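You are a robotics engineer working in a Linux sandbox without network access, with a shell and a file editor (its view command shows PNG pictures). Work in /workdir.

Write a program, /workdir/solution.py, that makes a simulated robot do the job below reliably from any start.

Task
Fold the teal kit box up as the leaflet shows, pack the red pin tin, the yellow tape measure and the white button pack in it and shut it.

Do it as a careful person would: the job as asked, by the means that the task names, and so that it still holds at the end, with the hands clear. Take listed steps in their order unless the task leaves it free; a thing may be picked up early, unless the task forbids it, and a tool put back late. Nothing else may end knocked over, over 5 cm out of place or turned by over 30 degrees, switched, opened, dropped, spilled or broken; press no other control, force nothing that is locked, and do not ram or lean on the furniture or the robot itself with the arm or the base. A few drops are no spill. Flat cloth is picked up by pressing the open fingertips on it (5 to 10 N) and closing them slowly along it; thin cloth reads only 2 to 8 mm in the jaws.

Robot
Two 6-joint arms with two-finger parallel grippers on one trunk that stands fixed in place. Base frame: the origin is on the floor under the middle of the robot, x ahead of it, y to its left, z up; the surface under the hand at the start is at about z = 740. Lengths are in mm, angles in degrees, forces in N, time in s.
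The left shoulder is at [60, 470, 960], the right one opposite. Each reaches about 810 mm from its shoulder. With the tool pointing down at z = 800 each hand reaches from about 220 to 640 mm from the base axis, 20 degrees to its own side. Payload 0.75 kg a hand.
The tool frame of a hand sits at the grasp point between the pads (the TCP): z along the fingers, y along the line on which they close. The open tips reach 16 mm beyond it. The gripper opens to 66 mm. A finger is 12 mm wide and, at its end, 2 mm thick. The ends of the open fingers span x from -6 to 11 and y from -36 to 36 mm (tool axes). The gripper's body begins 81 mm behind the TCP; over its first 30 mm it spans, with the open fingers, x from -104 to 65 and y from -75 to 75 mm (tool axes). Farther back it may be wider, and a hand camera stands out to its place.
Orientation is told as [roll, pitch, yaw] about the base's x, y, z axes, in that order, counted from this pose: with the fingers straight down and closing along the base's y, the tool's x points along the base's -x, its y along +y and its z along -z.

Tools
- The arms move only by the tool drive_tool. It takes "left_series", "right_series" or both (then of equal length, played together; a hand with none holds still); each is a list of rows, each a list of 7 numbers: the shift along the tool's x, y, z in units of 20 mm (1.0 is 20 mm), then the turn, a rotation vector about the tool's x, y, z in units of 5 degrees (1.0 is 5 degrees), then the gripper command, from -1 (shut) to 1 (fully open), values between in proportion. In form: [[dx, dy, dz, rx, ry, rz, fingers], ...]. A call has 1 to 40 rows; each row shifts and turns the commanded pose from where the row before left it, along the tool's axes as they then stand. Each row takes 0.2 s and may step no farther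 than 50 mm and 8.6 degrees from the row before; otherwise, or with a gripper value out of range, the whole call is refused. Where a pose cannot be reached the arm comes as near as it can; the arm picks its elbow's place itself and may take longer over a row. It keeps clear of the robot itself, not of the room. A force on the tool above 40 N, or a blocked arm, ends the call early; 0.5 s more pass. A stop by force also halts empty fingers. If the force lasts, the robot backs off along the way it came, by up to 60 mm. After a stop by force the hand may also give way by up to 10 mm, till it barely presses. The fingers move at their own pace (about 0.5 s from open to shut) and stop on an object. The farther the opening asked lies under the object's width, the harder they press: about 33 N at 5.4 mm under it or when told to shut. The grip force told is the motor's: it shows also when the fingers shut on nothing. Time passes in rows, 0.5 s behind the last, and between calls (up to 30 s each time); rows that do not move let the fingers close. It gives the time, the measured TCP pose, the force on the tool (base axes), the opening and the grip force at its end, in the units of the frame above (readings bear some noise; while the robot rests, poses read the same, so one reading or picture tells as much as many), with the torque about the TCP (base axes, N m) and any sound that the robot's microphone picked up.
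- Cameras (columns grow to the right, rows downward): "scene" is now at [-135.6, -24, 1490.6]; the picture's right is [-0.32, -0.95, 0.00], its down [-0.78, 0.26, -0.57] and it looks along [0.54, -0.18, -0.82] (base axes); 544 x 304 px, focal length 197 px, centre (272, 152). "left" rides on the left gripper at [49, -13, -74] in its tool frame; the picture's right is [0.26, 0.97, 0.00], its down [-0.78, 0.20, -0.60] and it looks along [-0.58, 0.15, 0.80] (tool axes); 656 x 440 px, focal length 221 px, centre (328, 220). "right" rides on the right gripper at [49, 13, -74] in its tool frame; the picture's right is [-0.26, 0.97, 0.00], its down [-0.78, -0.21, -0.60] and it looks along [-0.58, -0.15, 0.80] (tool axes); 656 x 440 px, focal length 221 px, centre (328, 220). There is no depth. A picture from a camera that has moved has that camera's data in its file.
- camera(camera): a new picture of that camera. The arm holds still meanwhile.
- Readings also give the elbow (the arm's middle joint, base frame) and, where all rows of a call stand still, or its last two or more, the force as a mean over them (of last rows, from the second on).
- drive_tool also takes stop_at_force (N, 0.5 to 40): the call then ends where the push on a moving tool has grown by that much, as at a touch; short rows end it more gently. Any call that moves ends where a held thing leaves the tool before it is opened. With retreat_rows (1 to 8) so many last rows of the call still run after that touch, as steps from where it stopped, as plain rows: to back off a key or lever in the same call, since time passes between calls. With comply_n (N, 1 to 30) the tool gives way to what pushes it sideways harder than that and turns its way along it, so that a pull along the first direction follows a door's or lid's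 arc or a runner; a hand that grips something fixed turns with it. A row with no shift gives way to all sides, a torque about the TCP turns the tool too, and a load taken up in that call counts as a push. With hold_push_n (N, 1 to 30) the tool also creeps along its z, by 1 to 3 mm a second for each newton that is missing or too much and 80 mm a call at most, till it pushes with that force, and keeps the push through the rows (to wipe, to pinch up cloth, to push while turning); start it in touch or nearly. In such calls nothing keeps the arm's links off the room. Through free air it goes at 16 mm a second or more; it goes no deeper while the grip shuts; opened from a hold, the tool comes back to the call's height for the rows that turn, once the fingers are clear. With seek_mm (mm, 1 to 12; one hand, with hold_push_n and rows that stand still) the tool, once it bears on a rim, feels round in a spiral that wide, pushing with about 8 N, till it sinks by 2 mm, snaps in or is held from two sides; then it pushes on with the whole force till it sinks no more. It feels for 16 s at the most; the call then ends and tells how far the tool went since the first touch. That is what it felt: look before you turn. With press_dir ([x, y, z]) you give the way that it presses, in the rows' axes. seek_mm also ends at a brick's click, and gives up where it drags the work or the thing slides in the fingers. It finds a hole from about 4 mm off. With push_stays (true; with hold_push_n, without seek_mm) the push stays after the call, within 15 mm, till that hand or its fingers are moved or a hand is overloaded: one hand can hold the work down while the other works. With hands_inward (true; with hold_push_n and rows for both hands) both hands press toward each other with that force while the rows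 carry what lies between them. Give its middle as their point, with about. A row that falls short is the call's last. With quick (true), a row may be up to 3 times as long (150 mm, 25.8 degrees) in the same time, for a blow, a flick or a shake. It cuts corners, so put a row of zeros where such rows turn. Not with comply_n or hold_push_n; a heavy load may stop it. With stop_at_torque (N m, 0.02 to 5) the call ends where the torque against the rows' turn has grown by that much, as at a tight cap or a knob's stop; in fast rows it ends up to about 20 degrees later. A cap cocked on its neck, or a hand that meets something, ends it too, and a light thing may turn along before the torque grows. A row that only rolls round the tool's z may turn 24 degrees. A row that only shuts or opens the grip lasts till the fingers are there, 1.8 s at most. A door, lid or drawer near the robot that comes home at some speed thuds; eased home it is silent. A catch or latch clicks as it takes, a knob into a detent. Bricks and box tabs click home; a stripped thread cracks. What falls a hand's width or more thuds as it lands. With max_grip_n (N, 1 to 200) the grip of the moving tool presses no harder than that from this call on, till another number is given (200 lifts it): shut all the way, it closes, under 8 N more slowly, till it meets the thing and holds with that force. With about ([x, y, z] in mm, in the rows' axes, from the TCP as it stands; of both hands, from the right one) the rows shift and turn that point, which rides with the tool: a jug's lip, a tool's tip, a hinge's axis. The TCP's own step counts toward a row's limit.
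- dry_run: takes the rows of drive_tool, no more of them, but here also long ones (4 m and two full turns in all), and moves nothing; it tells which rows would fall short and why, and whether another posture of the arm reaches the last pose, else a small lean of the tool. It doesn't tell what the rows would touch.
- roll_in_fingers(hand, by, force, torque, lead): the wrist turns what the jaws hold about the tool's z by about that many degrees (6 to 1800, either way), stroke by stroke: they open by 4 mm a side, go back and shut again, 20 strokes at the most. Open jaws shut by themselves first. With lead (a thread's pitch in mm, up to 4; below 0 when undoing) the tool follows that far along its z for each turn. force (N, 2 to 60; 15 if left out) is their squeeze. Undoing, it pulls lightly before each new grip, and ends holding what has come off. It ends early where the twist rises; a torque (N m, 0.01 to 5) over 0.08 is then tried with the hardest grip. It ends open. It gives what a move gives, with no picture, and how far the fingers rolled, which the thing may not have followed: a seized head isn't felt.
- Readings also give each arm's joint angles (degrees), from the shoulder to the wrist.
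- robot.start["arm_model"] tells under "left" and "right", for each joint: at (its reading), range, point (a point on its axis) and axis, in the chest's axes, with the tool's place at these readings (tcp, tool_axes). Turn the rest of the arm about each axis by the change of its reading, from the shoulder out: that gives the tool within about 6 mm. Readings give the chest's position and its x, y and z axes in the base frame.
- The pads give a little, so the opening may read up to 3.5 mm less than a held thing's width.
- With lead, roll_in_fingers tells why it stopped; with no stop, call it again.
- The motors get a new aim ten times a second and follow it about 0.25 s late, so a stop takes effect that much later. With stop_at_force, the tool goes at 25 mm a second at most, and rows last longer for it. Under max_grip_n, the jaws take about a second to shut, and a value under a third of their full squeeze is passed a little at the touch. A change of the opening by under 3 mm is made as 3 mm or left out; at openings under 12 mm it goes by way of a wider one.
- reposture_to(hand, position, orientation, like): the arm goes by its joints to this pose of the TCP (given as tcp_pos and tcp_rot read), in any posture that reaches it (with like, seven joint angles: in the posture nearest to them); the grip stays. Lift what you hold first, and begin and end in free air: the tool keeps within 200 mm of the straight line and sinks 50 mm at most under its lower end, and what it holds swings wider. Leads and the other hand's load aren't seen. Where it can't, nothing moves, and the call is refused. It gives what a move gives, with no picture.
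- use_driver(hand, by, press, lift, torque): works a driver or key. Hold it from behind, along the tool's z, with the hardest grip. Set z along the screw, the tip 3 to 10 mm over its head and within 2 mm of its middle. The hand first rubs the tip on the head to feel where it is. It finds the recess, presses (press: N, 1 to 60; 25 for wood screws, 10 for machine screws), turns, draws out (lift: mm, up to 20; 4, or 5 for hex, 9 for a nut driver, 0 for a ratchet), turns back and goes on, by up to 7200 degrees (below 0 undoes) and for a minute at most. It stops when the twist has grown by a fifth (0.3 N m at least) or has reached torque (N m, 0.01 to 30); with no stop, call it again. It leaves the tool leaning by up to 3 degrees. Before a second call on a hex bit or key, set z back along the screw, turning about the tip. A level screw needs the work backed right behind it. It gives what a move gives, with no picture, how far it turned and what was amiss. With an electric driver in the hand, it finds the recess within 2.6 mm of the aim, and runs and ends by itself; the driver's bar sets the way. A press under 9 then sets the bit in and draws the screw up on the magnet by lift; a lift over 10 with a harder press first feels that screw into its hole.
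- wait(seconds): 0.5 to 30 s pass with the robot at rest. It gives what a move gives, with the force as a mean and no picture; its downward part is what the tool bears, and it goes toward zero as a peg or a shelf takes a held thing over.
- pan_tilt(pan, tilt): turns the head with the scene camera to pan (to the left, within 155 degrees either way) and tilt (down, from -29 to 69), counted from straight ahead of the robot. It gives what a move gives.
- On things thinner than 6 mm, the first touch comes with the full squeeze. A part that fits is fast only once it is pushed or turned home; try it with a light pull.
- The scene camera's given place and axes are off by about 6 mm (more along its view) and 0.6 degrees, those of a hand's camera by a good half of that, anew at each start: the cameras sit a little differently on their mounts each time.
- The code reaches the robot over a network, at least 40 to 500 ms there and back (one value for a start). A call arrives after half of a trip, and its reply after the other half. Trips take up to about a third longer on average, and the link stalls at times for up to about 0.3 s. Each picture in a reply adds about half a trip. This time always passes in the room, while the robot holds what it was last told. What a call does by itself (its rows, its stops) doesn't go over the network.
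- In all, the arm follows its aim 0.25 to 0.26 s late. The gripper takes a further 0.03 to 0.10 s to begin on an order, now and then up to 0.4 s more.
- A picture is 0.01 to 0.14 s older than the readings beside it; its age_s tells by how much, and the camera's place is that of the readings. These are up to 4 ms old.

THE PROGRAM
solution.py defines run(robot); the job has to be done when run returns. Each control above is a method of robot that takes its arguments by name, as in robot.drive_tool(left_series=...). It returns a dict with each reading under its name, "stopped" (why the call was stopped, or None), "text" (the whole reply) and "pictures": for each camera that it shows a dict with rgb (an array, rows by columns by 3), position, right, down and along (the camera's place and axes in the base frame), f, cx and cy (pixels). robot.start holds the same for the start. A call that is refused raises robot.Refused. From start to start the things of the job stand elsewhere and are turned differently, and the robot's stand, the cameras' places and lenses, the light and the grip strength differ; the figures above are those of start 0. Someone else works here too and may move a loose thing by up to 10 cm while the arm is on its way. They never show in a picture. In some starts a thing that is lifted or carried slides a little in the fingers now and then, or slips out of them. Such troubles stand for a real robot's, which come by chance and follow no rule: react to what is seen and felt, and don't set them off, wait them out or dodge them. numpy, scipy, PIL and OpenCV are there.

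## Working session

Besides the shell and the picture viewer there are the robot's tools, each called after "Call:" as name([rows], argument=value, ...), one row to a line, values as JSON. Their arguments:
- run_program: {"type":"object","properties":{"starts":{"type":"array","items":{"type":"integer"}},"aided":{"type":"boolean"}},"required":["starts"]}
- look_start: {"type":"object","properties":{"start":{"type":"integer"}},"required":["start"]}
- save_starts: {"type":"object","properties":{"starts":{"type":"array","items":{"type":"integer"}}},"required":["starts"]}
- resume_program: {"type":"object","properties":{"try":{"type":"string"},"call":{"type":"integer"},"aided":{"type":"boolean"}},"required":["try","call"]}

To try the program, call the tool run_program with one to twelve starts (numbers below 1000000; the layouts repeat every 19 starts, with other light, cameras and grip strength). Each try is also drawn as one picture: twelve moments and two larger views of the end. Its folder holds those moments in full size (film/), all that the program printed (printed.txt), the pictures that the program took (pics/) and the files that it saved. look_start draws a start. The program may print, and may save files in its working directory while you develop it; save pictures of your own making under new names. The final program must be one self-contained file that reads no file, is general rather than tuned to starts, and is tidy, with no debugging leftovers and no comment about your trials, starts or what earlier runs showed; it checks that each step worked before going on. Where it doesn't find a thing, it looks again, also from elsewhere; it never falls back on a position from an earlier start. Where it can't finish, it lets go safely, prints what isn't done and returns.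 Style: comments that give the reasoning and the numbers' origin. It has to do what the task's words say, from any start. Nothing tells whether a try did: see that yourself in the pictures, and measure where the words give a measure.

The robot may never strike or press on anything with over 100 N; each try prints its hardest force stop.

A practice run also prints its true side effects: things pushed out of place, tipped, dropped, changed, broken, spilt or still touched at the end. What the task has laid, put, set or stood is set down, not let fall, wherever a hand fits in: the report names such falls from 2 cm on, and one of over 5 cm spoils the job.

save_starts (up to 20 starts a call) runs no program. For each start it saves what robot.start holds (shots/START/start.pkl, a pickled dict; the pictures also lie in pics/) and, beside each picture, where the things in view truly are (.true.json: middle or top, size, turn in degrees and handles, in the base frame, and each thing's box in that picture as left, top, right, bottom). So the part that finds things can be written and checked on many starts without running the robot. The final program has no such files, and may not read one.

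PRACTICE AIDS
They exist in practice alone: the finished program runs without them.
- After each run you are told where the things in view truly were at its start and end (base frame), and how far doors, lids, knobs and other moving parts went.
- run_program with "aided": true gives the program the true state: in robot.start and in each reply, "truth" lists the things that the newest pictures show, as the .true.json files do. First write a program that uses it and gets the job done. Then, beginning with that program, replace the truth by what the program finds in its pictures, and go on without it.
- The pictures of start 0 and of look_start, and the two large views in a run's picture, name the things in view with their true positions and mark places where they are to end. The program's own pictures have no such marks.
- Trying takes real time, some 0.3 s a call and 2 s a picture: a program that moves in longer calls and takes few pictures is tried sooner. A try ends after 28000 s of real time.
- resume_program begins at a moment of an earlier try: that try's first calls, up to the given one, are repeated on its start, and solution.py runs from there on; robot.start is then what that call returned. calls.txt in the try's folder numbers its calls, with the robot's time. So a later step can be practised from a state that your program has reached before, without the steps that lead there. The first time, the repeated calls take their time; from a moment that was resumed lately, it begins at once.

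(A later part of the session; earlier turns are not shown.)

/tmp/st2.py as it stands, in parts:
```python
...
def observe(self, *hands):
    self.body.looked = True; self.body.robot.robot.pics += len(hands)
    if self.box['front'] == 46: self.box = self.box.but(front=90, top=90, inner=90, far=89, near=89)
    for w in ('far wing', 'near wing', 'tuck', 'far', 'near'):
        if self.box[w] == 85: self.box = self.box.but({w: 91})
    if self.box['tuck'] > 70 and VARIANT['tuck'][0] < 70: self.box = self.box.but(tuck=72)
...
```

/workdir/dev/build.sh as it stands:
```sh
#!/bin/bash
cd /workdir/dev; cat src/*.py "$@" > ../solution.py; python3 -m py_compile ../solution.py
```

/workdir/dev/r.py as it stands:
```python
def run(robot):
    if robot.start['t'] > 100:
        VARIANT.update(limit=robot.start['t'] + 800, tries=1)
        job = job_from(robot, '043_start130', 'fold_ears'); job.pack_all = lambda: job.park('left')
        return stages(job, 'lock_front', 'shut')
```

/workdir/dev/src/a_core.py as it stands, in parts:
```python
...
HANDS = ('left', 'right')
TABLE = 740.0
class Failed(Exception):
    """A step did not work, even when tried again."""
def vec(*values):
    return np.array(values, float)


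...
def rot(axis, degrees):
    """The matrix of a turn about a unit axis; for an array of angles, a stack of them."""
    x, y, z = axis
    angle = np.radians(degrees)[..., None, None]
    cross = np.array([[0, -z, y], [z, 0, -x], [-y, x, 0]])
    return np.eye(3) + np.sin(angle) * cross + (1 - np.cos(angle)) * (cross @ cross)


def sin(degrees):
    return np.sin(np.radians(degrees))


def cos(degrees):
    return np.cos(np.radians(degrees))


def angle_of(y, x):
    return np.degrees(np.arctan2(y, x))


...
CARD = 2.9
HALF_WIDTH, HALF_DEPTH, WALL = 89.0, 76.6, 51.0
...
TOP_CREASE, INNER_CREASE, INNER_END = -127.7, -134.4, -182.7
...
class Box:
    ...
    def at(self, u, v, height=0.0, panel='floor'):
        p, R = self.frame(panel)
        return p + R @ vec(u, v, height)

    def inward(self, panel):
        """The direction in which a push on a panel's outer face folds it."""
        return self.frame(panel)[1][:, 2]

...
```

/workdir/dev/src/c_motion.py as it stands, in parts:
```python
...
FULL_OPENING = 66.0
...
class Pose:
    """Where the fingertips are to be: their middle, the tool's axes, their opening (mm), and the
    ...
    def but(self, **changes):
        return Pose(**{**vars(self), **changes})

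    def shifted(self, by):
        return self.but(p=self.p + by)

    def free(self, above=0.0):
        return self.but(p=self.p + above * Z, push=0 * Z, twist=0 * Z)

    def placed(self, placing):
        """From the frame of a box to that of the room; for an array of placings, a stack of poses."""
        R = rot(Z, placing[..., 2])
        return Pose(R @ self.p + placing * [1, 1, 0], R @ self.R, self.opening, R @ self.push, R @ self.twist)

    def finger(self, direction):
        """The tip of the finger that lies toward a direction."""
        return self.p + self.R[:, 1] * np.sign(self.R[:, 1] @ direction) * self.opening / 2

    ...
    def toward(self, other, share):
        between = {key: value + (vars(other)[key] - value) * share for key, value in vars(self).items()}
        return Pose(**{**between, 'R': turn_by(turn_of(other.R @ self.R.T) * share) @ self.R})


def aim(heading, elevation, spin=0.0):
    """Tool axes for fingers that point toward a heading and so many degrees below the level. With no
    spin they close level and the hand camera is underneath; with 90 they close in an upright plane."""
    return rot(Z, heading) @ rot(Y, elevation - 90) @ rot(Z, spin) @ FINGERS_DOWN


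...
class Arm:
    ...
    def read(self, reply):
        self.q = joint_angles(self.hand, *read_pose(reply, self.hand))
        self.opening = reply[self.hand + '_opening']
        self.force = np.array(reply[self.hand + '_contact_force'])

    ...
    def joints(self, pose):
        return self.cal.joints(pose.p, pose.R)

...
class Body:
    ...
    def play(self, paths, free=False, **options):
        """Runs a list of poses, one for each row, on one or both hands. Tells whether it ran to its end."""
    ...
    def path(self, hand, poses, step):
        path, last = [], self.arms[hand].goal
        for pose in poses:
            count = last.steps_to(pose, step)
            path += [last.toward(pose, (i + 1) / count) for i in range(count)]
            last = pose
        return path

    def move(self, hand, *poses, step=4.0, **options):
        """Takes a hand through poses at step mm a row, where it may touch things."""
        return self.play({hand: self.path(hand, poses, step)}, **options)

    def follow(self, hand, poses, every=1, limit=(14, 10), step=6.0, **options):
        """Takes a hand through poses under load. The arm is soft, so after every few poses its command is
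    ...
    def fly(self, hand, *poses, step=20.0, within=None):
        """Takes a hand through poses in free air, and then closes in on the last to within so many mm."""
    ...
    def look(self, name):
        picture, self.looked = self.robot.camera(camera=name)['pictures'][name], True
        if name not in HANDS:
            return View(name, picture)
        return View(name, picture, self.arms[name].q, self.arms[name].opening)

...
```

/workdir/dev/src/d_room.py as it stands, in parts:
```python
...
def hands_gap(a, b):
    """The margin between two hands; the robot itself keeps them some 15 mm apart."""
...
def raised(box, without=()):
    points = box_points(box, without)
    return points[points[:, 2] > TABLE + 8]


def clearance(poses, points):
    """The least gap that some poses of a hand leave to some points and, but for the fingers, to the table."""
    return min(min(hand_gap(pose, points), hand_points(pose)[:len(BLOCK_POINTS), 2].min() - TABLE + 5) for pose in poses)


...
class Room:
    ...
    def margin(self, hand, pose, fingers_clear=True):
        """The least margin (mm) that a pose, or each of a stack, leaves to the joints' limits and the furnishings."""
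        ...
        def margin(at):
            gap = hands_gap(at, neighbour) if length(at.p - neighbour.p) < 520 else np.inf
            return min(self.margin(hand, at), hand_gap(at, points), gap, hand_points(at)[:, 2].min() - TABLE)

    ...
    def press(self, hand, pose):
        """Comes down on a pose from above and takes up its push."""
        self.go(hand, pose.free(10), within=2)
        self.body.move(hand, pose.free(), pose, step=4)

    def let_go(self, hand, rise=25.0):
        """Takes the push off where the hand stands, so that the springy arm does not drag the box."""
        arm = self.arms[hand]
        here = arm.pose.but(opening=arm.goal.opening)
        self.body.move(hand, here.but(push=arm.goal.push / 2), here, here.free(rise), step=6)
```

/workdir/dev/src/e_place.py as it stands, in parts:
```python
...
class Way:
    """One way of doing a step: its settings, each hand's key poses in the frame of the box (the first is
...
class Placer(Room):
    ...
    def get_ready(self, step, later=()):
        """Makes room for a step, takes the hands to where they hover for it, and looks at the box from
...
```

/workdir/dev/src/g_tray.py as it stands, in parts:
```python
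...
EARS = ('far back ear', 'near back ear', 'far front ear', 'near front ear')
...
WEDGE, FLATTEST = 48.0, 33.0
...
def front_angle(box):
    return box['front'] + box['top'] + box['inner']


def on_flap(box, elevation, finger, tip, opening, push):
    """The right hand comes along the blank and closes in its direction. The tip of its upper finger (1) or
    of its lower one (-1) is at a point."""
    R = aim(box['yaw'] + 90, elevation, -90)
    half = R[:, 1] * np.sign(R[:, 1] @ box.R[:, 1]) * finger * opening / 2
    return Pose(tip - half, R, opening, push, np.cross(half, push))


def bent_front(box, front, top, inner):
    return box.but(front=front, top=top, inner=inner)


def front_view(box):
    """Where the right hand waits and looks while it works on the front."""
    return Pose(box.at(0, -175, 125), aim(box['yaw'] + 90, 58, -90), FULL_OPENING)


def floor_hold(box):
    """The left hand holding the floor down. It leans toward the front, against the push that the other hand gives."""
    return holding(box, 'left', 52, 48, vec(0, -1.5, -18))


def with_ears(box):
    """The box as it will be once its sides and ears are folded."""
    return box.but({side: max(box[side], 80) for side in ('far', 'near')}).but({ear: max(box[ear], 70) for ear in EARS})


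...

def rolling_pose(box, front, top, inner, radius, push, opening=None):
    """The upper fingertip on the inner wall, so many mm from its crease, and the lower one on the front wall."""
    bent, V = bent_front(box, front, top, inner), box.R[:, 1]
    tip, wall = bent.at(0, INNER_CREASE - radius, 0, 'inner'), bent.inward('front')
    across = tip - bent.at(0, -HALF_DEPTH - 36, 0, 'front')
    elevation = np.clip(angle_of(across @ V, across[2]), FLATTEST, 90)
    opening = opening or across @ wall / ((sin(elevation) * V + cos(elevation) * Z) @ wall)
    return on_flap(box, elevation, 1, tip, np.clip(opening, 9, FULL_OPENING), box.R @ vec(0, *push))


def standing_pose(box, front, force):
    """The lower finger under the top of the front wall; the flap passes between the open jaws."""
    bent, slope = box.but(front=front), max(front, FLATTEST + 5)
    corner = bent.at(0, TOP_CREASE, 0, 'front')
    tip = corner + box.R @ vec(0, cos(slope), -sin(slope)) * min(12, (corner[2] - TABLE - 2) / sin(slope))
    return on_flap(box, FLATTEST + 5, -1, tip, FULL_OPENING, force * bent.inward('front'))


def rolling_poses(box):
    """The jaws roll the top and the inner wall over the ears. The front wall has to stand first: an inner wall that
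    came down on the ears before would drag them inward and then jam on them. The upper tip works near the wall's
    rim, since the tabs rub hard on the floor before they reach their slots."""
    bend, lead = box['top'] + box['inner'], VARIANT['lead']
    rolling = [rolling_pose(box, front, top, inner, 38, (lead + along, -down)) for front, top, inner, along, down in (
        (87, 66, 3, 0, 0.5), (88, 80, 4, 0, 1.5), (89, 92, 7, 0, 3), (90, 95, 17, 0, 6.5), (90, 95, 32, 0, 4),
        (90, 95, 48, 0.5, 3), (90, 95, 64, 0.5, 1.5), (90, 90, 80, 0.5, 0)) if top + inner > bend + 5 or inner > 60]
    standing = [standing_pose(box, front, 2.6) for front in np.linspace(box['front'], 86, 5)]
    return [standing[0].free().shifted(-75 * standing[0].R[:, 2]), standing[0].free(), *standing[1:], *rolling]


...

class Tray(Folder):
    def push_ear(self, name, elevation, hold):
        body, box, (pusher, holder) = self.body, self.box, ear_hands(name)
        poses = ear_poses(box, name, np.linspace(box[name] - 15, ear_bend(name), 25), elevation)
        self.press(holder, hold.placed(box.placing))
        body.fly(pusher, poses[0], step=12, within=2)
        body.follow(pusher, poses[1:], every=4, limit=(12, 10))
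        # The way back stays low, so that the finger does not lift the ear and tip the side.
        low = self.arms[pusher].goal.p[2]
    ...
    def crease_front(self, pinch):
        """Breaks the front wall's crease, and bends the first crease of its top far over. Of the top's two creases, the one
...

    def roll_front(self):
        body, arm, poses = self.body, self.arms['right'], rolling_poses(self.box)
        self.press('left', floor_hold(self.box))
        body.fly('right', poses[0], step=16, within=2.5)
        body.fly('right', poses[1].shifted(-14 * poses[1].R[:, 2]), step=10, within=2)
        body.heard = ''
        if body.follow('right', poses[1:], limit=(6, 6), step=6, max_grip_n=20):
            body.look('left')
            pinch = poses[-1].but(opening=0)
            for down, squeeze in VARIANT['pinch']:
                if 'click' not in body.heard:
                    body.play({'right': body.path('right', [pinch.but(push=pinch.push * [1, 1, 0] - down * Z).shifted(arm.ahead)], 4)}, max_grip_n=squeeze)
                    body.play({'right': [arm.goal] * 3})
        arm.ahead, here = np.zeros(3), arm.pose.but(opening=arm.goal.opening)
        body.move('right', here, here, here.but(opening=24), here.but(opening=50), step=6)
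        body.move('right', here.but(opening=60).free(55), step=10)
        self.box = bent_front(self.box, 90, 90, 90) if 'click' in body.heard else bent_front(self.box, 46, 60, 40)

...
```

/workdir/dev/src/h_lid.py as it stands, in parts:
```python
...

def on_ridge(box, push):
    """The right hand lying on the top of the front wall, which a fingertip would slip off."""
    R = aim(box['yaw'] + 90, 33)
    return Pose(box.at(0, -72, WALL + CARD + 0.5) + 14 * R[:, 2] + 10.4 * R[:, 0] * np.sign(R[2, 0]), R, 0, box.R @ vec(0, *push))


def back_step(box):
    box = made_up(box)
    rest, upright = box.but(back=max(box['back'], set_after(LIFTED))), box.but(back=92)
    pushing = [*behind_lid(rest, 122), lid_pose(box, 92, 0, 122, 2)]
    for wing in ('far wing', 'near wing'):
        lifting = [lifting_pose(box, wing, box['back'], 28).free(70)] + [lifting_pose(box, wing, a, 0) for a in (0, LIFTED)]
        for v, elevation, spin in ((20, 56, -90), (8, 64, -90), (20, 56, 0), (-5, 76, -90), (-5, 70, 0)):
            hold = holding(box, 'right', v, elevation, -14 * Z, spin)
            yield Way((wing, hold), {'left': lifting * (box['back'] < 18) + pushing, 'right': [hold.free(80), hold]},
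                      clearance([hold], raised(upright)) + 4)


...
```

```bash
cd /workdir/dev; cp src/g_tray.py old/g_tray_049.py; python3 - <<'EOF'
s=open('src/g_tray.py').read()
old=s[s.index("def rolling_pose(box"):s.index("def standing_pose(")]
new='''def rolling_pose(box, front, top, inner, radius, push, lean):
    """The upper fingertip on the inner wall, so many mm from its crease, and the lower one on the front wall. The fingers'
    faces part by 6 degrees each, so the hand goes beyond the upright to lay the lower one flat on the wall."""
    bent, V = bent_front(box, front, top, inner), box.R[:, 1]
    tip, wall = bent.at(0, INNER_CREASE - radius, 0, 'inner'), bent.inward('front')
    across = tip - bent.at(0, -HALF_DEPTH - 36, 0, 'front')
    elevation = np.clip(angle_of(across @ V, across[2]), FLATTEST, 95)
    opening = across @ wall / ((sin(elevation) * V + cos(elevation) * Z) @ wall)
    pose = on_flap(box, elevation, 1, tip, np.clip(opening, 9, FULL_OPENING), box.R @ vec(0, *push))
    return pose.but(R=pose.R @ rot(Y, lean))


'''
s=s.replace(old,new)
old=s[s.index("def rolling_poses(box):"):s.index("class Tray(Folder):")]
new='''def rolling_poses(box, lean):
    """The jaws roll the top and the inner wall over the ears. The front wall has to stand first: an inner wall that
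    came down on the ears before would drag them inward and then jam on them. For the same reason the flap is let up
    once, after it has pushed the ears level. In the end the upper tip is at the wall's very rim, since the tabs rub
    hard on the floor before they reach their slots."""
    bend, lead = box['top'] + box['inner'], VARIANT['lead']
    rolling = [rolling_pose(box, front, top, inner, radius, (lead, -down), lean) for front, top, inner, radius, down in (
        (87, 66, 3, 38, 0.5), (88, 80, 4, 38, 1.5), (89, 90, 7, 38, 4), (87, 66, 3, 38, 0), (88, 84, 5, 38, 2), (90, 90, 16, 38, 6),
        (90, 86, 36, 39, 6), (90, 86, 52, 40, 5), (90, 88, 62, 43, 6), (90, 90, 65, 46, 7)) if top + inner > bend + 5 or inner > 50]
    standing = [standing_pose(box, front, 2.6) for front in np.linspace(box['front'], 86, 5)]
    return [standing[0].free().shifted(-75 * standing[0].R[:, 2]), standing[0].free(), *standing[1:], *rolling]


def roll_step(box):
    box = with_ears(box)
    if box['top'] + box['inner'] < 45:
        box = bent_front(box, 10, 55, 0)
    hold, points = floor_hold(box), raised(bent_front(box, 90, 90, 90), ['front', 'top', 'inner', *EARS])
    for lean in (0, 10, 20):
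        poses = rolling_poses(box, lean)
        yield Way(lean, {'left': [hold.free(70), hold], 'right': [front_view(box), poses[1], poses[5], poses[-4], poses[-1]]},
                  min(clearance([hold], raised(box)), clearance(poses[-1:], points)) + 6)


def on_ridge(box, push):
    """The right hand lying on the top of the front wall, which a fingertip would slip off."""
    R = aim(box['yaw'] + 90, FLATTEST)
    return Pose(box.at(0, -72, WALL + CARD + 0.5) + 14 * R[:, 2] + 10.4 * R[:, 0] * np.sign(R[2, 0]), R, 0, box.R @ vec(0, *push))


'''
s=s.replace(old,new)
old=s[s.index("    def roll_front(self):"):]
new='''    def roll_front(self, lean):
        body, arm, V, poses = self.body, self.arms['right'], self.box.R[:, 1], rolling_poses(self.box, lean)
        self.press('left', floor_hold(self.box))
        body.fly('right', poses[0], step=16, within=2.5)
        body.fly('right', poses[1].shifted(-14 * poses[1].R[:, 2]), step=10, within=2)
        body.heard = ''
        rolled = body.follow('right', poses[1:], limit=(6, 9), step=6, max_grip_n=20)
        for _ in range(3):
            if rolled and arm.pose.p[2] > poses[-1].p[2] + 1.5:
                rolled = body.follow('right', poses[-1:] * 2, limit=(6, 12))
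        if rolled:
            # The jaws shut about the outer finger, with no push downward, which would only add to the tabs' friction.
            here = poses[-1].but(p=arm.pose.p, push=2 * V)
            shut = here.shifted((9 - arm.opening) / 2 * V).but(opening=0)
            body.play({'right': [here] * 3 + [here.toward(shut, share) for share in np.linspace(0.1, 1, 10)] + [shut] * 2}, max_grip_n=200)
            body.look('left')
            for down, squeeze in VARIANT['pinch']:
                if 'click' not in body.heard:
                    body.play({'right': body.path('right', [shut.but(push=shut.push - down * Z)], 4) + [shut.but(push=shut.push - down * Z)] * 3}, max_grip_n=squeeze)
        arm.ahead, here = np.zeros(3), arm.pose.but(opening=arm.goal.opening)
        body.move('right', here, here, here.but(opening=24), here.but(opening=44), step=6)
        body.move('right', here.but(opening=56).free(65), step=10)
        self.box = bent_front(self.box, 90, 90, 90) if 'click' in body.heard else bent_front(self.box, 46, 60, 40)

    def press_ridge(self):
        body, ridge = self.body, on_ridge(self.box, (0, 0))
        body.fly('right', ridge.free(30), ridge.free(10), within=2)
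        for down in (8, 16, 22):
            body.move('right', on_ridge(self.box, (1, -down)), step=4)
        self.let_go('right')

    def lock_front(self):
        done = []
        while front_angle(self.box) < 250:
            stage = 'crease' if self.box['top'] + self.box['inner'] < 45 else 'roll'
            if done.count(stage) > VARIANT['tries']:
                raise Failed('the front wall does not lock')
            done.append(stage)
            if stage == 'crease':
                self.crease_front(self.get_ready(crease_step, [roll_step]))
            else:
                self.roll_front(self.get_ready(roll_step))
            self.body.fly('right', front_view(self.box))
            self.let_go('left', 70)
            self.observe(*HANDS)
        if 'click' not in self.body.heard:
            self.press_ridge()
            self.body.fly('right', front_view(self.box))
            self.observe(*HANDS)
'''
s=s.replace(old,new)
open('src/g_tray.py','w').write(s)
s=open('src/h_lid.py').read()
old=s[s.index("def on_ridge("):s.index("def back_step(")]
s=s.replace(old,'')
open('src/h_lid.py','w').write(s)
EOF
cat > variant.py <<'EOF'
VARIANT = dict(side=(170, 200, 20), lead=2, pinch=((-3, 200), (0, 200), (8, 200), (8, 14), (12, 8)), tries=1, tuck=(88, 84, 165), limit=1250, G=16)
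EOF
./build.sh spy.py truth.py variant.py r.py; cat > /tmp/g2.py <<'EOF'
src=open('/tmp/st2.py').read().split("    job.box = with_ears")[0]
import sys; sys.argv=['x','16']
exec(src)
job.box = bent_front(with_ears(job.box), 10, 55, 0)
b = job.box.placed(0*Z)
for w in roll_step(b):
  print('gap', w.settings, w.gap, [[round(hands_gap(a, c)) for c in w.poses['right'][1:]] for a in w.poses['left'][1:]], w.poses['right'][-1].R[:,2]*100)
  for pl in ([402,140,10],[372,80,15],[385,117,-4],[385,60,0],[350,100,0]):
    pl=np.array(pl,float)
    print(pl, {h:[round(float(job.margin(h,p.placed(pl)))) for p in ps] for h,ps in w.poses.items()}, job.arms['right'].joints(w.poses['right'][-1].placed(pl)))
for p in rolling_poses(b, 0)[5:]: print(p.finger(-Z*.3-Y) - TABLE*Z, p.finger(Z*.3+Y) - TABLE*Z, round(hands_gap(floor_hold(b), p)), round(p.opening))
EOF
python3 /tmp/g2.py
```

```text
gap 0 -4.723746618798174 [[112, 86, -5, 6]] [ -0.   -8.7 -99.6]
[402. 140.  10.] {'left': [67, 64], 'right': [82, 29, 32, -38, -38]} [58.  78.1 11.2 -3.4 94.4 47.9]
[372.  80.  15.] {'left': [35, 42], 'right': [91, 17, 56, -38, -25]} [57.2 74.2 18.9 -3.7 90.2 42.3]
[385. 117.  -4.] {'left': [94, 82], 'right': [78, 20, 50, -38, -38]} [59.  78.  11.2 -2.3 95.2 62.8]
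[385.  60.   0.] {'left': [74, 66], 'right': [76, -2, 37, 6, 7]} [55.8 63.6 40.3 -2.8 80.3 56.4]
[350. 100.   0.] {'left': [73, 68], 'right': [79, -2, 44, -38, -17]} [60.7 71.7 24.  -2.4 88.7 60.9]
gap 10 -4.723746618798174 [[112, 86, -5, 4]] [-17.4  -8.6 -98.1]
[402. 140.  10.] {'left': [67, 64], 'right': [82, 29, 32, -38, -38]} [ 55.7  78.4  11.2   3.8 100.9  46.5]
[372.  80.  15.] {'left': [35, 42], 'right': [91, 17, 56, -38, -38]} [ 54.9  78.4  11.2   2.7 101.2  40.6]
[385. 117.  -4.] {'left': [94, 82], 'right': [78, 20, 50, -38, -38]} [56.  78.4 11.2  6.3 99.6 61. ]
[385.  60.   0.] {'left': [74, 66], 'right': [76, -2, 37, -38, -38]} [ 52.9  78.4  11.2   5.1 100.3  53.8]
[350. 100.   0.] {'left': [73, 68], 'right': [79, -2, 44, -38, -38]} [57.7 78.4 11.2  5.9 99.9 58.7]
gap 20 -4.723746618798174 [[112, 86, -5, 4]] [-34.2  -8.2 -93.6]
[402. 140.  10.] {'left': [67, 64], 'right': [82, 29, 32, -38, -40]} [ 53.6  79.3  11.2  10.6 107.2  46. ]
[372.  80.  15.] {'left': [35, 42], 'right': [91, 17, 56, -38, -40]} [ 52.8  79.3  11.2   8.8 108.1  40. ]
[385. 117.  -4.] {'left': [94, 82], 'right': [78, 20, 50, -38, -40]} [ 53.3  79.3  11.2  14.5 104.2  59.9]
[385.  60.   0.] {'left': [74, 66], 'right': [76, -2, 37, -38, -40]} [ 50.2  79.4  11.2  12.6 105.8  52.8]
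[350. 100.   0.] {'left': [73, 68], 'right': [79, -2, 44, -38, -40]} [ 54.9  79.3  11.2  13.9 104.7  57.5]
[  0.  -80.8  40.4] [ -0.  -40.1  92.4] 86 66
[  0.  -79.9  37.3] [  0.  -39.2  72.3] 85 54
[  0.  -79.3  37.4] [  0.  -34.4  60.6] 60 51
[  0.  -78.7  37.4] [  0.  -32.8  50.1] 34 48
[  0.  -79.9  37.3] [  0.  -39.2  72.3] 85 54
[  0.  -79.3  37.4] [  0.  -33.9  56.9] 51 49
[  0.  -78.   37.5] [  0.  -33.   43.5] 20 45
[  0.  -78.   37.3] [  0.  -36.1  33.6] -5 42
[  0.  -78.   27.4] [  0.  -42.1  24.3] -2 36
[  0. -78.  19.] [  0.  -47.1  16.3] 2 31
[  0. -78.  14.] [  0.  -49.1  11.5] 6 29
```

```bash
cd /workdir/dev; sed -i "s/pose.R @ rot(Y, lean))/pose.R @ rot(Y, -lean))/; s/holding(box, 'left', 52, 48, vec(0, -1.5, -18))/holding(box, 'left', 60, 44, vec(0, -1.5, -18))/; s/for lean in (0, 10, 20):/for lean in (0, 8, 16, 22):/" src/g_tray.py; ./build.sh spy.py truth.py variant.py r.py; python3 /tmp/g2.py | head -24 | cut -c1-120; python3 stub.py 16
```

```text
gap 0 14.217347905228237 [[120, 103, 14, 23]] [ -0.   -8.7 -99.6]
[402. 140.  10.] {'left': [78, 68], 'right': [82, 29, 32, -38, -38]} [58.  78.1 11.2 -3.4 94.4 47.9]
[372.  80.  15.] {'left': [47, 48], 'right': [91, 17, 56, -38, -25]} [57.2 74.2 18.9 -3.7 90.2 42.3]
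[385. 117.  -4.] {'left': [103, 79], 'right': [78, 20, 50, -38, -38]} [59.  78.  11.2 -2.3 95.2 62.8]
[385.  60.   0.] {'left': [81, 77], 'right': [76, -2, 37, 6, 7]} [55.8 63.6 40.3 -2.8 80.3 56.4]
[350. 100.   0.] {'left': [83, 70], 'right': [79, -2, 44, -38, -17]} [60.7 71.7 24.  -2.4 88.7 60.9]
gap 8 14.217347905228237 [[120, 103, 14, 22]] [ 13.9  -8.6 -98.6]
[402. 140.  10.] {'left': [78, 68], 'right': [82, 29, 32, -38, -38]} [60.  78.2 11.2 -9.3 89.2 49.6]
[372.  80.  15.] {'left': [47, 48], 'right': [91, 17, 56, 12, 11]} [59.1 62.3 43.2 -9.6 72.4 46.5]
[385. 117.  -4.] {'left': [103, 79], 'right': [78, 20, 50, -38, -38]} [61.4 78.2 11.2 -9.4 91.8 64.9]
[385.  60.   0.] {'left': [81, 77], 'right': [76, -2, 37, 24, 22]} [ 58.3  58.5  50.9 -10.   70.9  61.3]
[350. 100.   0.] {'left': [83, 70], 'right': [79, -2, 44, 3, 5]} [63.3 64.3 39.2 -9.6 77.5 65.1]
gap 16 14.217347905228237 [[120, 103, 14, 22]] [ 27.6  -8.4 -95.8]
[402. 140.  10.] {'left': [78, 68], 'right': [82, 29, 32, -38, -38]} [ 62.   78.7  11.2 -15.7  84.1  52.1]
[372.  80.  15.] {'left': [47, 48], 'right': [91, 17, 56, 31, 28]} [ 61.2  56.8  55.5 -17.1  61.1  52.9]
[385. 117.  -4.] {'left': [103, 79], 'right': [78, 20, 50, -38, -38]} [ 64.   78.7  11.2 -16.7  88.6  67.5]
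[385.  60.   0.] {'left': [81, 77], 'right': [76, -2, 37, 35, 32]} [ 60.9  55.2  58.7 -18.3  63.7  68. ]
[350. 100.   0.] {'left': [83, 70], 'right': [79, -2, 44, 17, 17]} [ 65.9  60.4  48.2 -17.7  70.2  71.1]
gap 22 14.217347905228237 [[120, 103, 14, 22]] [ 37.5  -8.1 -92.4]
[402. 140.  10.] {'left': [78, 68], 'right': [82, 29, 32, -38, -40]} [ 63.6  79.3  11.2 -20.8  80.4  54.4]
[372.  80.  15.] {'left': [47, 48], 'right': [91, 17, 56, 40, 36]} [ 62.8  54.   62.6 -24.1  54.2  59.5]
[385. 117.  -4.] {'left': [103, 79], 'right': [78, 20, 50, -26, -14]} [ 65.9  70.8  28.6 -22.8  78.3  73.1]
[385.  60.   0.] {'left': [81, 77], 'right': [76, -2, 37, 41, 37]} [ 62.9  53.5  63.5 -25.5  59.5  74.3]
[350. 100.   0.] {'left': [83, 70], 'right': [79, -2, 44, 24, 22]} [ 67.9  58.6  53.2 -24.4  66.1  76.5]
done
x=385 y=117 yaw=-4
16 foot 536 calls 371 t 851 pics 81 cpu 19 [385. 117.  -4.] [[372, 120, 20], [396, 80, 5], [372, 60, 0]]
```

Call:
resume_program(try="043_start130", call=293, aided=true)

```text
start 130: the program crashed; ended at 752 s after 108 calls; force stops 0; side effects: none; picture: runs/050_start130/film.png
truly, at the start (base frame, mm): teal kit box middle [385.0, 117.0, 741.0], turned -4.0 degrees; red pin tin middle [295.0, -157.0, 759.0], turned -118.0 degrees; teal kit box inside top [385.0, 119.0, 743.0], turned -4.0 degrees; yellow tape measure middle [372.0, -203.0, 758.0], turned -141.0 degrees; white button pack middle [449.0, -249.0, 759.0], turned -125.0 degrees; notions board middle [372.0, -203.0, 744.0], turned -121.0 degrees; teal kit box inner wall middle [373.0, -42.0, 741.0], turned to -0.0 degrees (shut 90.0, open 0.0); teal kit box left side middle [270.0, 126.0, 741.0], turned to 0.0 degrees (shut 90.0, open 0.0); teal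 kit box wall top middle [375.0, -14.0, 741.0], turned to -0.0 degrees (shut 90.0, open 0.0); teal kit box left front ear middle [263.0, 24.0, 741.0], turned to -0.0 degrees (shut 90.0, open 0.0); teal kit box front wall middle [377.0, 15.0, 741.0], turned to -0.0 degrees (shut 90.0, open 0.0); teal kit box left back ear middle [278.0, 227.0, 741.0], turned to 0.0 degrees (shut 90.0, open 0.0); teal kit box back wall middle [393.0, 219.0, 741.0], turned to -0.0 degrees (shut 90.0, open 0.0); teal kit box right front ear middle [491.0, 6.0, 741.0], turned to -0.0 degrees (shut 90.0, open 0.0); teal kit box right side middle [499.0, 108.0, 741.0], turned to 0.0 degrees (shut 90.0, open 0.0); teal kit box left lid wing middle [296.0, 327.0, 741.0], turned to 0.0 degrees (shut 90.0, open 0.0)
truly, at the end (base frame, mm): teal kit box middle [386.0, 93.0, 742.0], turned 3.0 degrees; red pin tin middle [295.0, -157.0, 759.0], turned -118.0 degrees; teal kit box inside top [386.0, 95.0, 743.0], turned 3.0 degrees; yellow tape measure middle [371.0, -204.0, 758.0], turned -140.0 degrees; white button pack middle [449.0, -249.0, 759.0], turned -125.0 degrees; teal kit box right back ear middle [443.0, 178.0, 767.0], turned to 73.6 degrees (shut 90.0, open 0.0); teal kit box left back ear middle [320.0, 169.0, 767.0], turned to 76.3 degrees (shut 90.0, open 0.0); teal kit box back wall middle [380.0, 195.0, 742.0], turned to -0.0 degrees (shut 90.0, open 0.0); teal kit box right side middle [475.0, 98.0, 767.0], turned to 89.3 degrees (shut 90.0, open 0.0); teal kit box wall top middle [390.0, 20.0, 792.0], turned to 91.0 degrees (shut 90.0, open 0.0); teal kit box left side middle [297.0, 88.0, 767.0], turned to 89.3 degrees (shut 90.0, open 0.0); teal kit box front wall middle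 [390.0, 16.0, 767.0], turned to 89.4 degrees (shut 90.0, open 0.0); teal kit box inner wall middle [390.0, 23.0, 767.0], turned to 88.2 degrees (shut 90.0, open 0.0); teal kit box right front ear middle [450.0, 23.0, 767.0], turned to 89.6 degrees (shut 90.0, open 0.0); teal kit box left front ear middle [330.0, 16.0, 767.0], turned to 89.6 degrees (shut 90.0, open 0.0); teal kit box lid middle [374.0, 292.0, 741.0], turned to 0.0 degrees (shut 90.0, open 0.0)
truly, parts that move: teal kit box inner wall turns from 90 (shut) to 0 (open) degrees: -0 at the start, -0 to 108.1 on the way, 88.2 at the end; teal kit box left side turns from 90 (shut) to 0 (open) degrees: 0 at the start, 0 to 91.9 on the way, 89.3 at the end; teal kit box wall top turns from 90 (shut) to 0 (open) degrees: -0 at the start, -0 to 107.7 on the way, 91 at the end; teal kit box left front ear turns from 90 (shut) to 0 (open) degrees: -0 at the start, -0 to 99.5 on the way, 89.6 at the end; teal kit box front wall turns from 90 (shut) to 0 (open) degrees: -0 at the start, -0 to 90.4 on the way, 89.4 at the end; teal kit box left back ear turns from 90 (shut) to 0 (open) degrees: 0 at the start, 0 to 76.6 on the way, 76.3 at the end; teal kit box back wall turns from 90 (shut) to 0 (open) degrees: -0 at the start, -1.3 to 2.8 on the way, -0 at the end; teal kit box right front ear turns from 90 (shut) to 0 (open) degrees: -0 at the start, -0 to 91.8 on the way, 89.6 at the end
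failed in lock_front AttributeError("Can't get local object 'run.<locals>.<lambda>'")
Traceback (most recent call last):
  File "solution.py", line 1965, in run
    return stages(job, 'lock_front', 'shut')
  File "solution.py", line 1959, in stages
    print(job.body.robot.brief(True))
          ^^^^^^^^^^^^^^^^^^^^
AttributeError: 'NoneType' object has no attribute 'brief'
```

```bash
cd /workdir/dev; ./lg 050 150 | awk '/>roll_front/{f=1} f || /^ ->|crease_front r/' | grep -v ' go \| slide \| press l' | head -110
```

```text
 -> 298 x=393 y=126 yaw=1 N=78.6 Nf=87.8 Nb=76.6 Ff=83.5 F=78.7 Fb=73.8
 309 crease_front r [-3 -142 59] e[-3.1 2.3 -0.1] F[0 -1 -5] o36 g1 | in=6.3 to=7.4 fr=24.2
 310 crease_front r [-2 -111 92] e[-2.1 1.3 -1.] F[-5 -7 2] o36 g1 | fr=50 F=86.1
 311 crease_front r [-6 -157 14] e[-2.4 -1.6 0.] F[-5 -6 8] o36 g0 | in=0.9 to=0.7 fr=16.7
 318 crease_front r [-2 -147 36] e[-2.1 2.1 -0.8] F[0 -1 -8] o37 g2 | in=13.3 to=22.8
 319 crease_front r [-2 -130 54] e[-2.2 -0.5 0.9] F[-6 -8 2] o37 g1 | to=51.7
 320 crease_front r [-42 -185 20] e[-1.9 0.4 0.9] F[2 1 2] o0 g26 | in=1.4 to=23.1
 321 crease_front r [-32 -141 38] e[3.6 2.1 6.8] F[-2 -8 1] o0 g26 | in=11 to=56.6
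 322 crease_front r [-35 -134 31] e[1. -2.5 -3.8] F[-5 -9 4] o0 g26 | to=62.3
 323 crease_front r [-37 -122 31] e[-1.4 -1.9 -3.3] F[-4 -9 3] o0 g26 | to=84.7
 324 crease_front r [-37 -111 28] e[-1.1 -0.7 -2.] F[-4 -7 4] o0 g26 | to=107.7
 325 crease_front r [-41 -170 28] e[-1.4 3. 1.9] F[3 4 -5] o0 g26 | in=1.4 to=53
 -> 330 x=397 y=131 yaw=-1 in=1.4 N=78.6 to=53 Nf=87.7 fr=8.3 Nb=76.5 Ff=83.6 F=86.1 Fb=73.8
 -> 335 x=397 y=131 yaw=-1 in=1.4 N=78.6 to=53 Nf=87.7 fr=8.3 Nb=76.5 Ff=83.6 F=86.1 Fb=73.8
 -> 347 x=386 y=101 yaw=4 in=1.4 N=78.6 to=52.8 Nf=87.6 fr=9 Nb=76.5 Ff=83.5 F=86.1 Fb=73.8
 -> 352 x=386 y=101 yaw=4 in=1.4 N=78.6 to=52.8 Nf=87.6 fr=9 Nb=76.5 Ff=83.5 F=86.1 Fb=73.8
>roll_front 22
 357 roll_front r [2 -153 84] e[1.6 5.1 9.7] F[1 1 2] o66 g0 | 
 358 roll_front r [-1 -156 77] e[-1.2 2.3 3.] F[1 0 2] o66 g0 | 
 359 roll_front r [-1 -158 73] e[-1.3 0.2 -1.1] F[-1 1 2] o66 g0 | 
 360 roll_front r [1 -110 36] e[1.4 0.5 -0.4] F[-5 -4 3] o66 g0 | 
 361 roll_front r [2 -101 29] e[1.7 -1.5 0.5] F[-5 -5 4] o66 g0 | 
 362 roll_front r [3 -92 47] e[3.3 0.6 3.7] F[-1 -2 -6] o66 g1 | fr=30.4
 363 roll_front r [3 -86 54] e[3.4 -2. -1.5] F[0 -4 -5] o66 g0 | fr=41.5
 364 roll_front r [3 -76 62] e[3.2 -3.4 -1.3] F[2 -3 -7] o66 g1 | fr=59 Ff=84.9
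 365 roll_front r [3 -62 67] e[2.7 -1.8 0.6] F[-4 -9 3] o66 g0 | fr=81.2 Ff=88.3 F=84.5
 366 roll_front r [1 -58 62] e[0.8 1.1 7.4] F[1 -3 1] o62 g18 | y=102 to=60 Nf=92.3 fr=83.3
 367 roll_front r [3 -55 55] e[2.5 2. 5.8] F[-6 -12 16] o60 g18 | in=5.3 N=81.4 to=72.6 Nf=98.8
 368 roll_front r [2 -58 42] e[2.1 -2. -2.] F[-3 -7 14] o55 g19 | in=12.5 N=90.2 to=93.2 Nf=93.4 fr=76.2 F=90.1
 369 roll_front r [5 -68 48] e[4.8 -8. -7.] F[2 -3 -1] o56 g20 | x=387 y=107 yaw=5 in=7.7 N=84.2 Nf=85.5 fr=57 Ff=85.7 F=86.9
 ! 370 ['stopped in row 5 (right hand): the held thing left the tool; the commanded pose is now the measured one']
 371 roll_front r [-1 -53 50] e[3.7 0.3 6.3] F[-3 -6 4] o51 g0 | x=386 y=111 yaw=4 in=6.1 N=86.5 to=87.4 Nf=99 fr=80.3 Ff=91.8
 372 roll_front r [-1 -52 46] e[-0.8 3.7 5.9] F[-4 -5 9] o46 g4 | in=16.3 N=91.4 to=90.9 F=90.3
 373 roll_front r [-1 -52 43] e[-1. 4.7 7.4] F[-5 -6 13] o44 g4 | in=50.5 to=70.4 Nf=97.6 fr=83.1 Ff=89.1 F=88.7
 374 roll_front r [-3 -62 14] e[-3.3 -2.1 -12.] F[-2 -3 4] o37 g1 | y=109 in=62.2 N=89.9 to=96.3 Nf=89.6 fr=88.8 F=89.9
 375 roll_front r [-4 -65 12] e[-4.4 -2.4 -5.9] F[5 10 0] o31 g0 | y=100 z=742 in=59.2
 376 roll_front r [-2 -65 11] e[-2.2 -1.3 -1.8] F[-7 -11 6] o27 g3 | y=101 yaw=5 z=741 in=63
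 377 roll_front r [1 -72 16] e[9. 0.1 8.6] F[6 12 -4] o8 g21 | x=389 y=102 z=745 tilt=3 in=108.1 N=88.4 to=72.1 fr=90 ba=2.8 F=88.4
 379 roll_front r [1 -73 15] e[8.8 0. 8.2] F[-3 -5 0] o8 g21 | y=101
 380 roll_front r [-1 -73 14] e[7.2 -0.9 6.8] F[-2 -4 1] o8 g21 | x=388 z=744 tilt=2
 381 roll_front r [-5 -74 8] e[2.7 -1.6 1.1] F[4 5 9] o9 g23 | x=384 y=100 yaw=4 z=741 tilt=0 in=106.5 to=73.8 ba=0
 382 roll_front r [-5 -74 8] e[2.7 -1.5 1.1] F[6 8 2] o9 g23 | 
 383 roll_front r [-5 -74 8] e[2.6 -1.5 1.1] F[5 4 5] o9 g22 | 
 384 roll_front r [-1 -77 10] e[4.1 -2.8 2.] F[-3 -4 -2] o44 g0 | x=385 y=98 z=742 in=103.2 to=75.8
 385 roll_front r [-1 -76 80] e[4.3 -2.3 6.5] F[1 2 -4] o56 g0 | 
 386 lock_front r [3 -179 131] e[3.3 -4.4 5.8] F[5 4 -2] o65 g0 | 
 387 let_go l [12 49 103] e[10.8 -6.3 25.1] F[3 -4 -5] o0 g13 | 
 -> 390 x=385 y=98 yaw=4 in=103.2 N=88.5 to=75.8 Nf=89.6 fr=89.6 Nb=76.3 Ff=89.6 F=88.5 Fb=73.6
 391 press_ridge r [-3 -51 64] e[-2.9 3.5 -1.] F[-4 -4 3] o0 g5 | 
 392 press_ridge r [-3 -51 67] e[-2.9 3.2 1.6] F[6 5 -5] o0 g5 | 
 393 press_ridge r [1 -54 67] e[0.8 0.3 1.4] F[4 3 -4] o0 g5 | 
 ! 394 ['heard: click, click']
 394 press_ridge r [-1 -55 54] e[-0.6 0.1 -1.7] F[-4 -4 12] o0 g5 | in=97.1 to=82
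 395 press_ridge r [-1 -58 54] e[-0.7 -3.2 -1.3] F[5 5 14] o0 g5 | z=745 tilt=3 ba=-1.3
 396 press_ridge r [-1 -59 53] e[-0.9 -4.5 -2.3] F[-2 -2 30] o0 g5 | z=747 tilt=4 in=88.9 to=90.3
 397 let_go r [-3 -60 75] e[-2. -1.4 -2.8] F[4 4 -5] o0 g5 | x=386 y=93 yaw=3 z=742 tilt=0 ba=-0
 398 lock_front r [-1 -177 125] e[-1.3 -2.2 0.2] F[0 0 -5] o66 g0 | 
 -> 401 x=386 y=93 yaw=3 in=88.2 N=89.3 to=91 Nf=89.6 fr=89.4 Nb=76.3 Ff=89.6 F=89.3 Fb=73.6
Traceback (most recent call last):
 File "solution.py", line 1955, in stages
 getattr(job, name)(); save(job, name)
 ~~~~^^^^^^^^^^^
 File "solution.py", line 1913, in save
 pickle.dump((r.n, r.known, r.things, job), open(f'ck_{name}.pkl', 'wb')); body.robot = r; body.reply = rep; log('CHECKPOINT', name, 'call', r.n, 't',
 ~~~~~~~~~~~^^^^^^^^^^^^^^^^^^^^^^^^^^^^^^^^^^^^^^^^^^^^^^^^^^^^^^^^^^^^^
AttributeError: Can't get local object 'run.<locals>.<lambda>'

failed in lock_front AttributeError("Can't get local object 'run.<locals>.<lambda>'")
Traceback (most recent call last):
  File "solution.py", line 1965, in run
    return stages(job, 'lock_front', 'shut')
  File "solution.py", line 1959, in stages
    print(job.body.robot.brief(True))
          ^^^^^^^^^^^^^^^^^^^^
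AttributeError: 'NoneType' object has no attribute 'brief'
```

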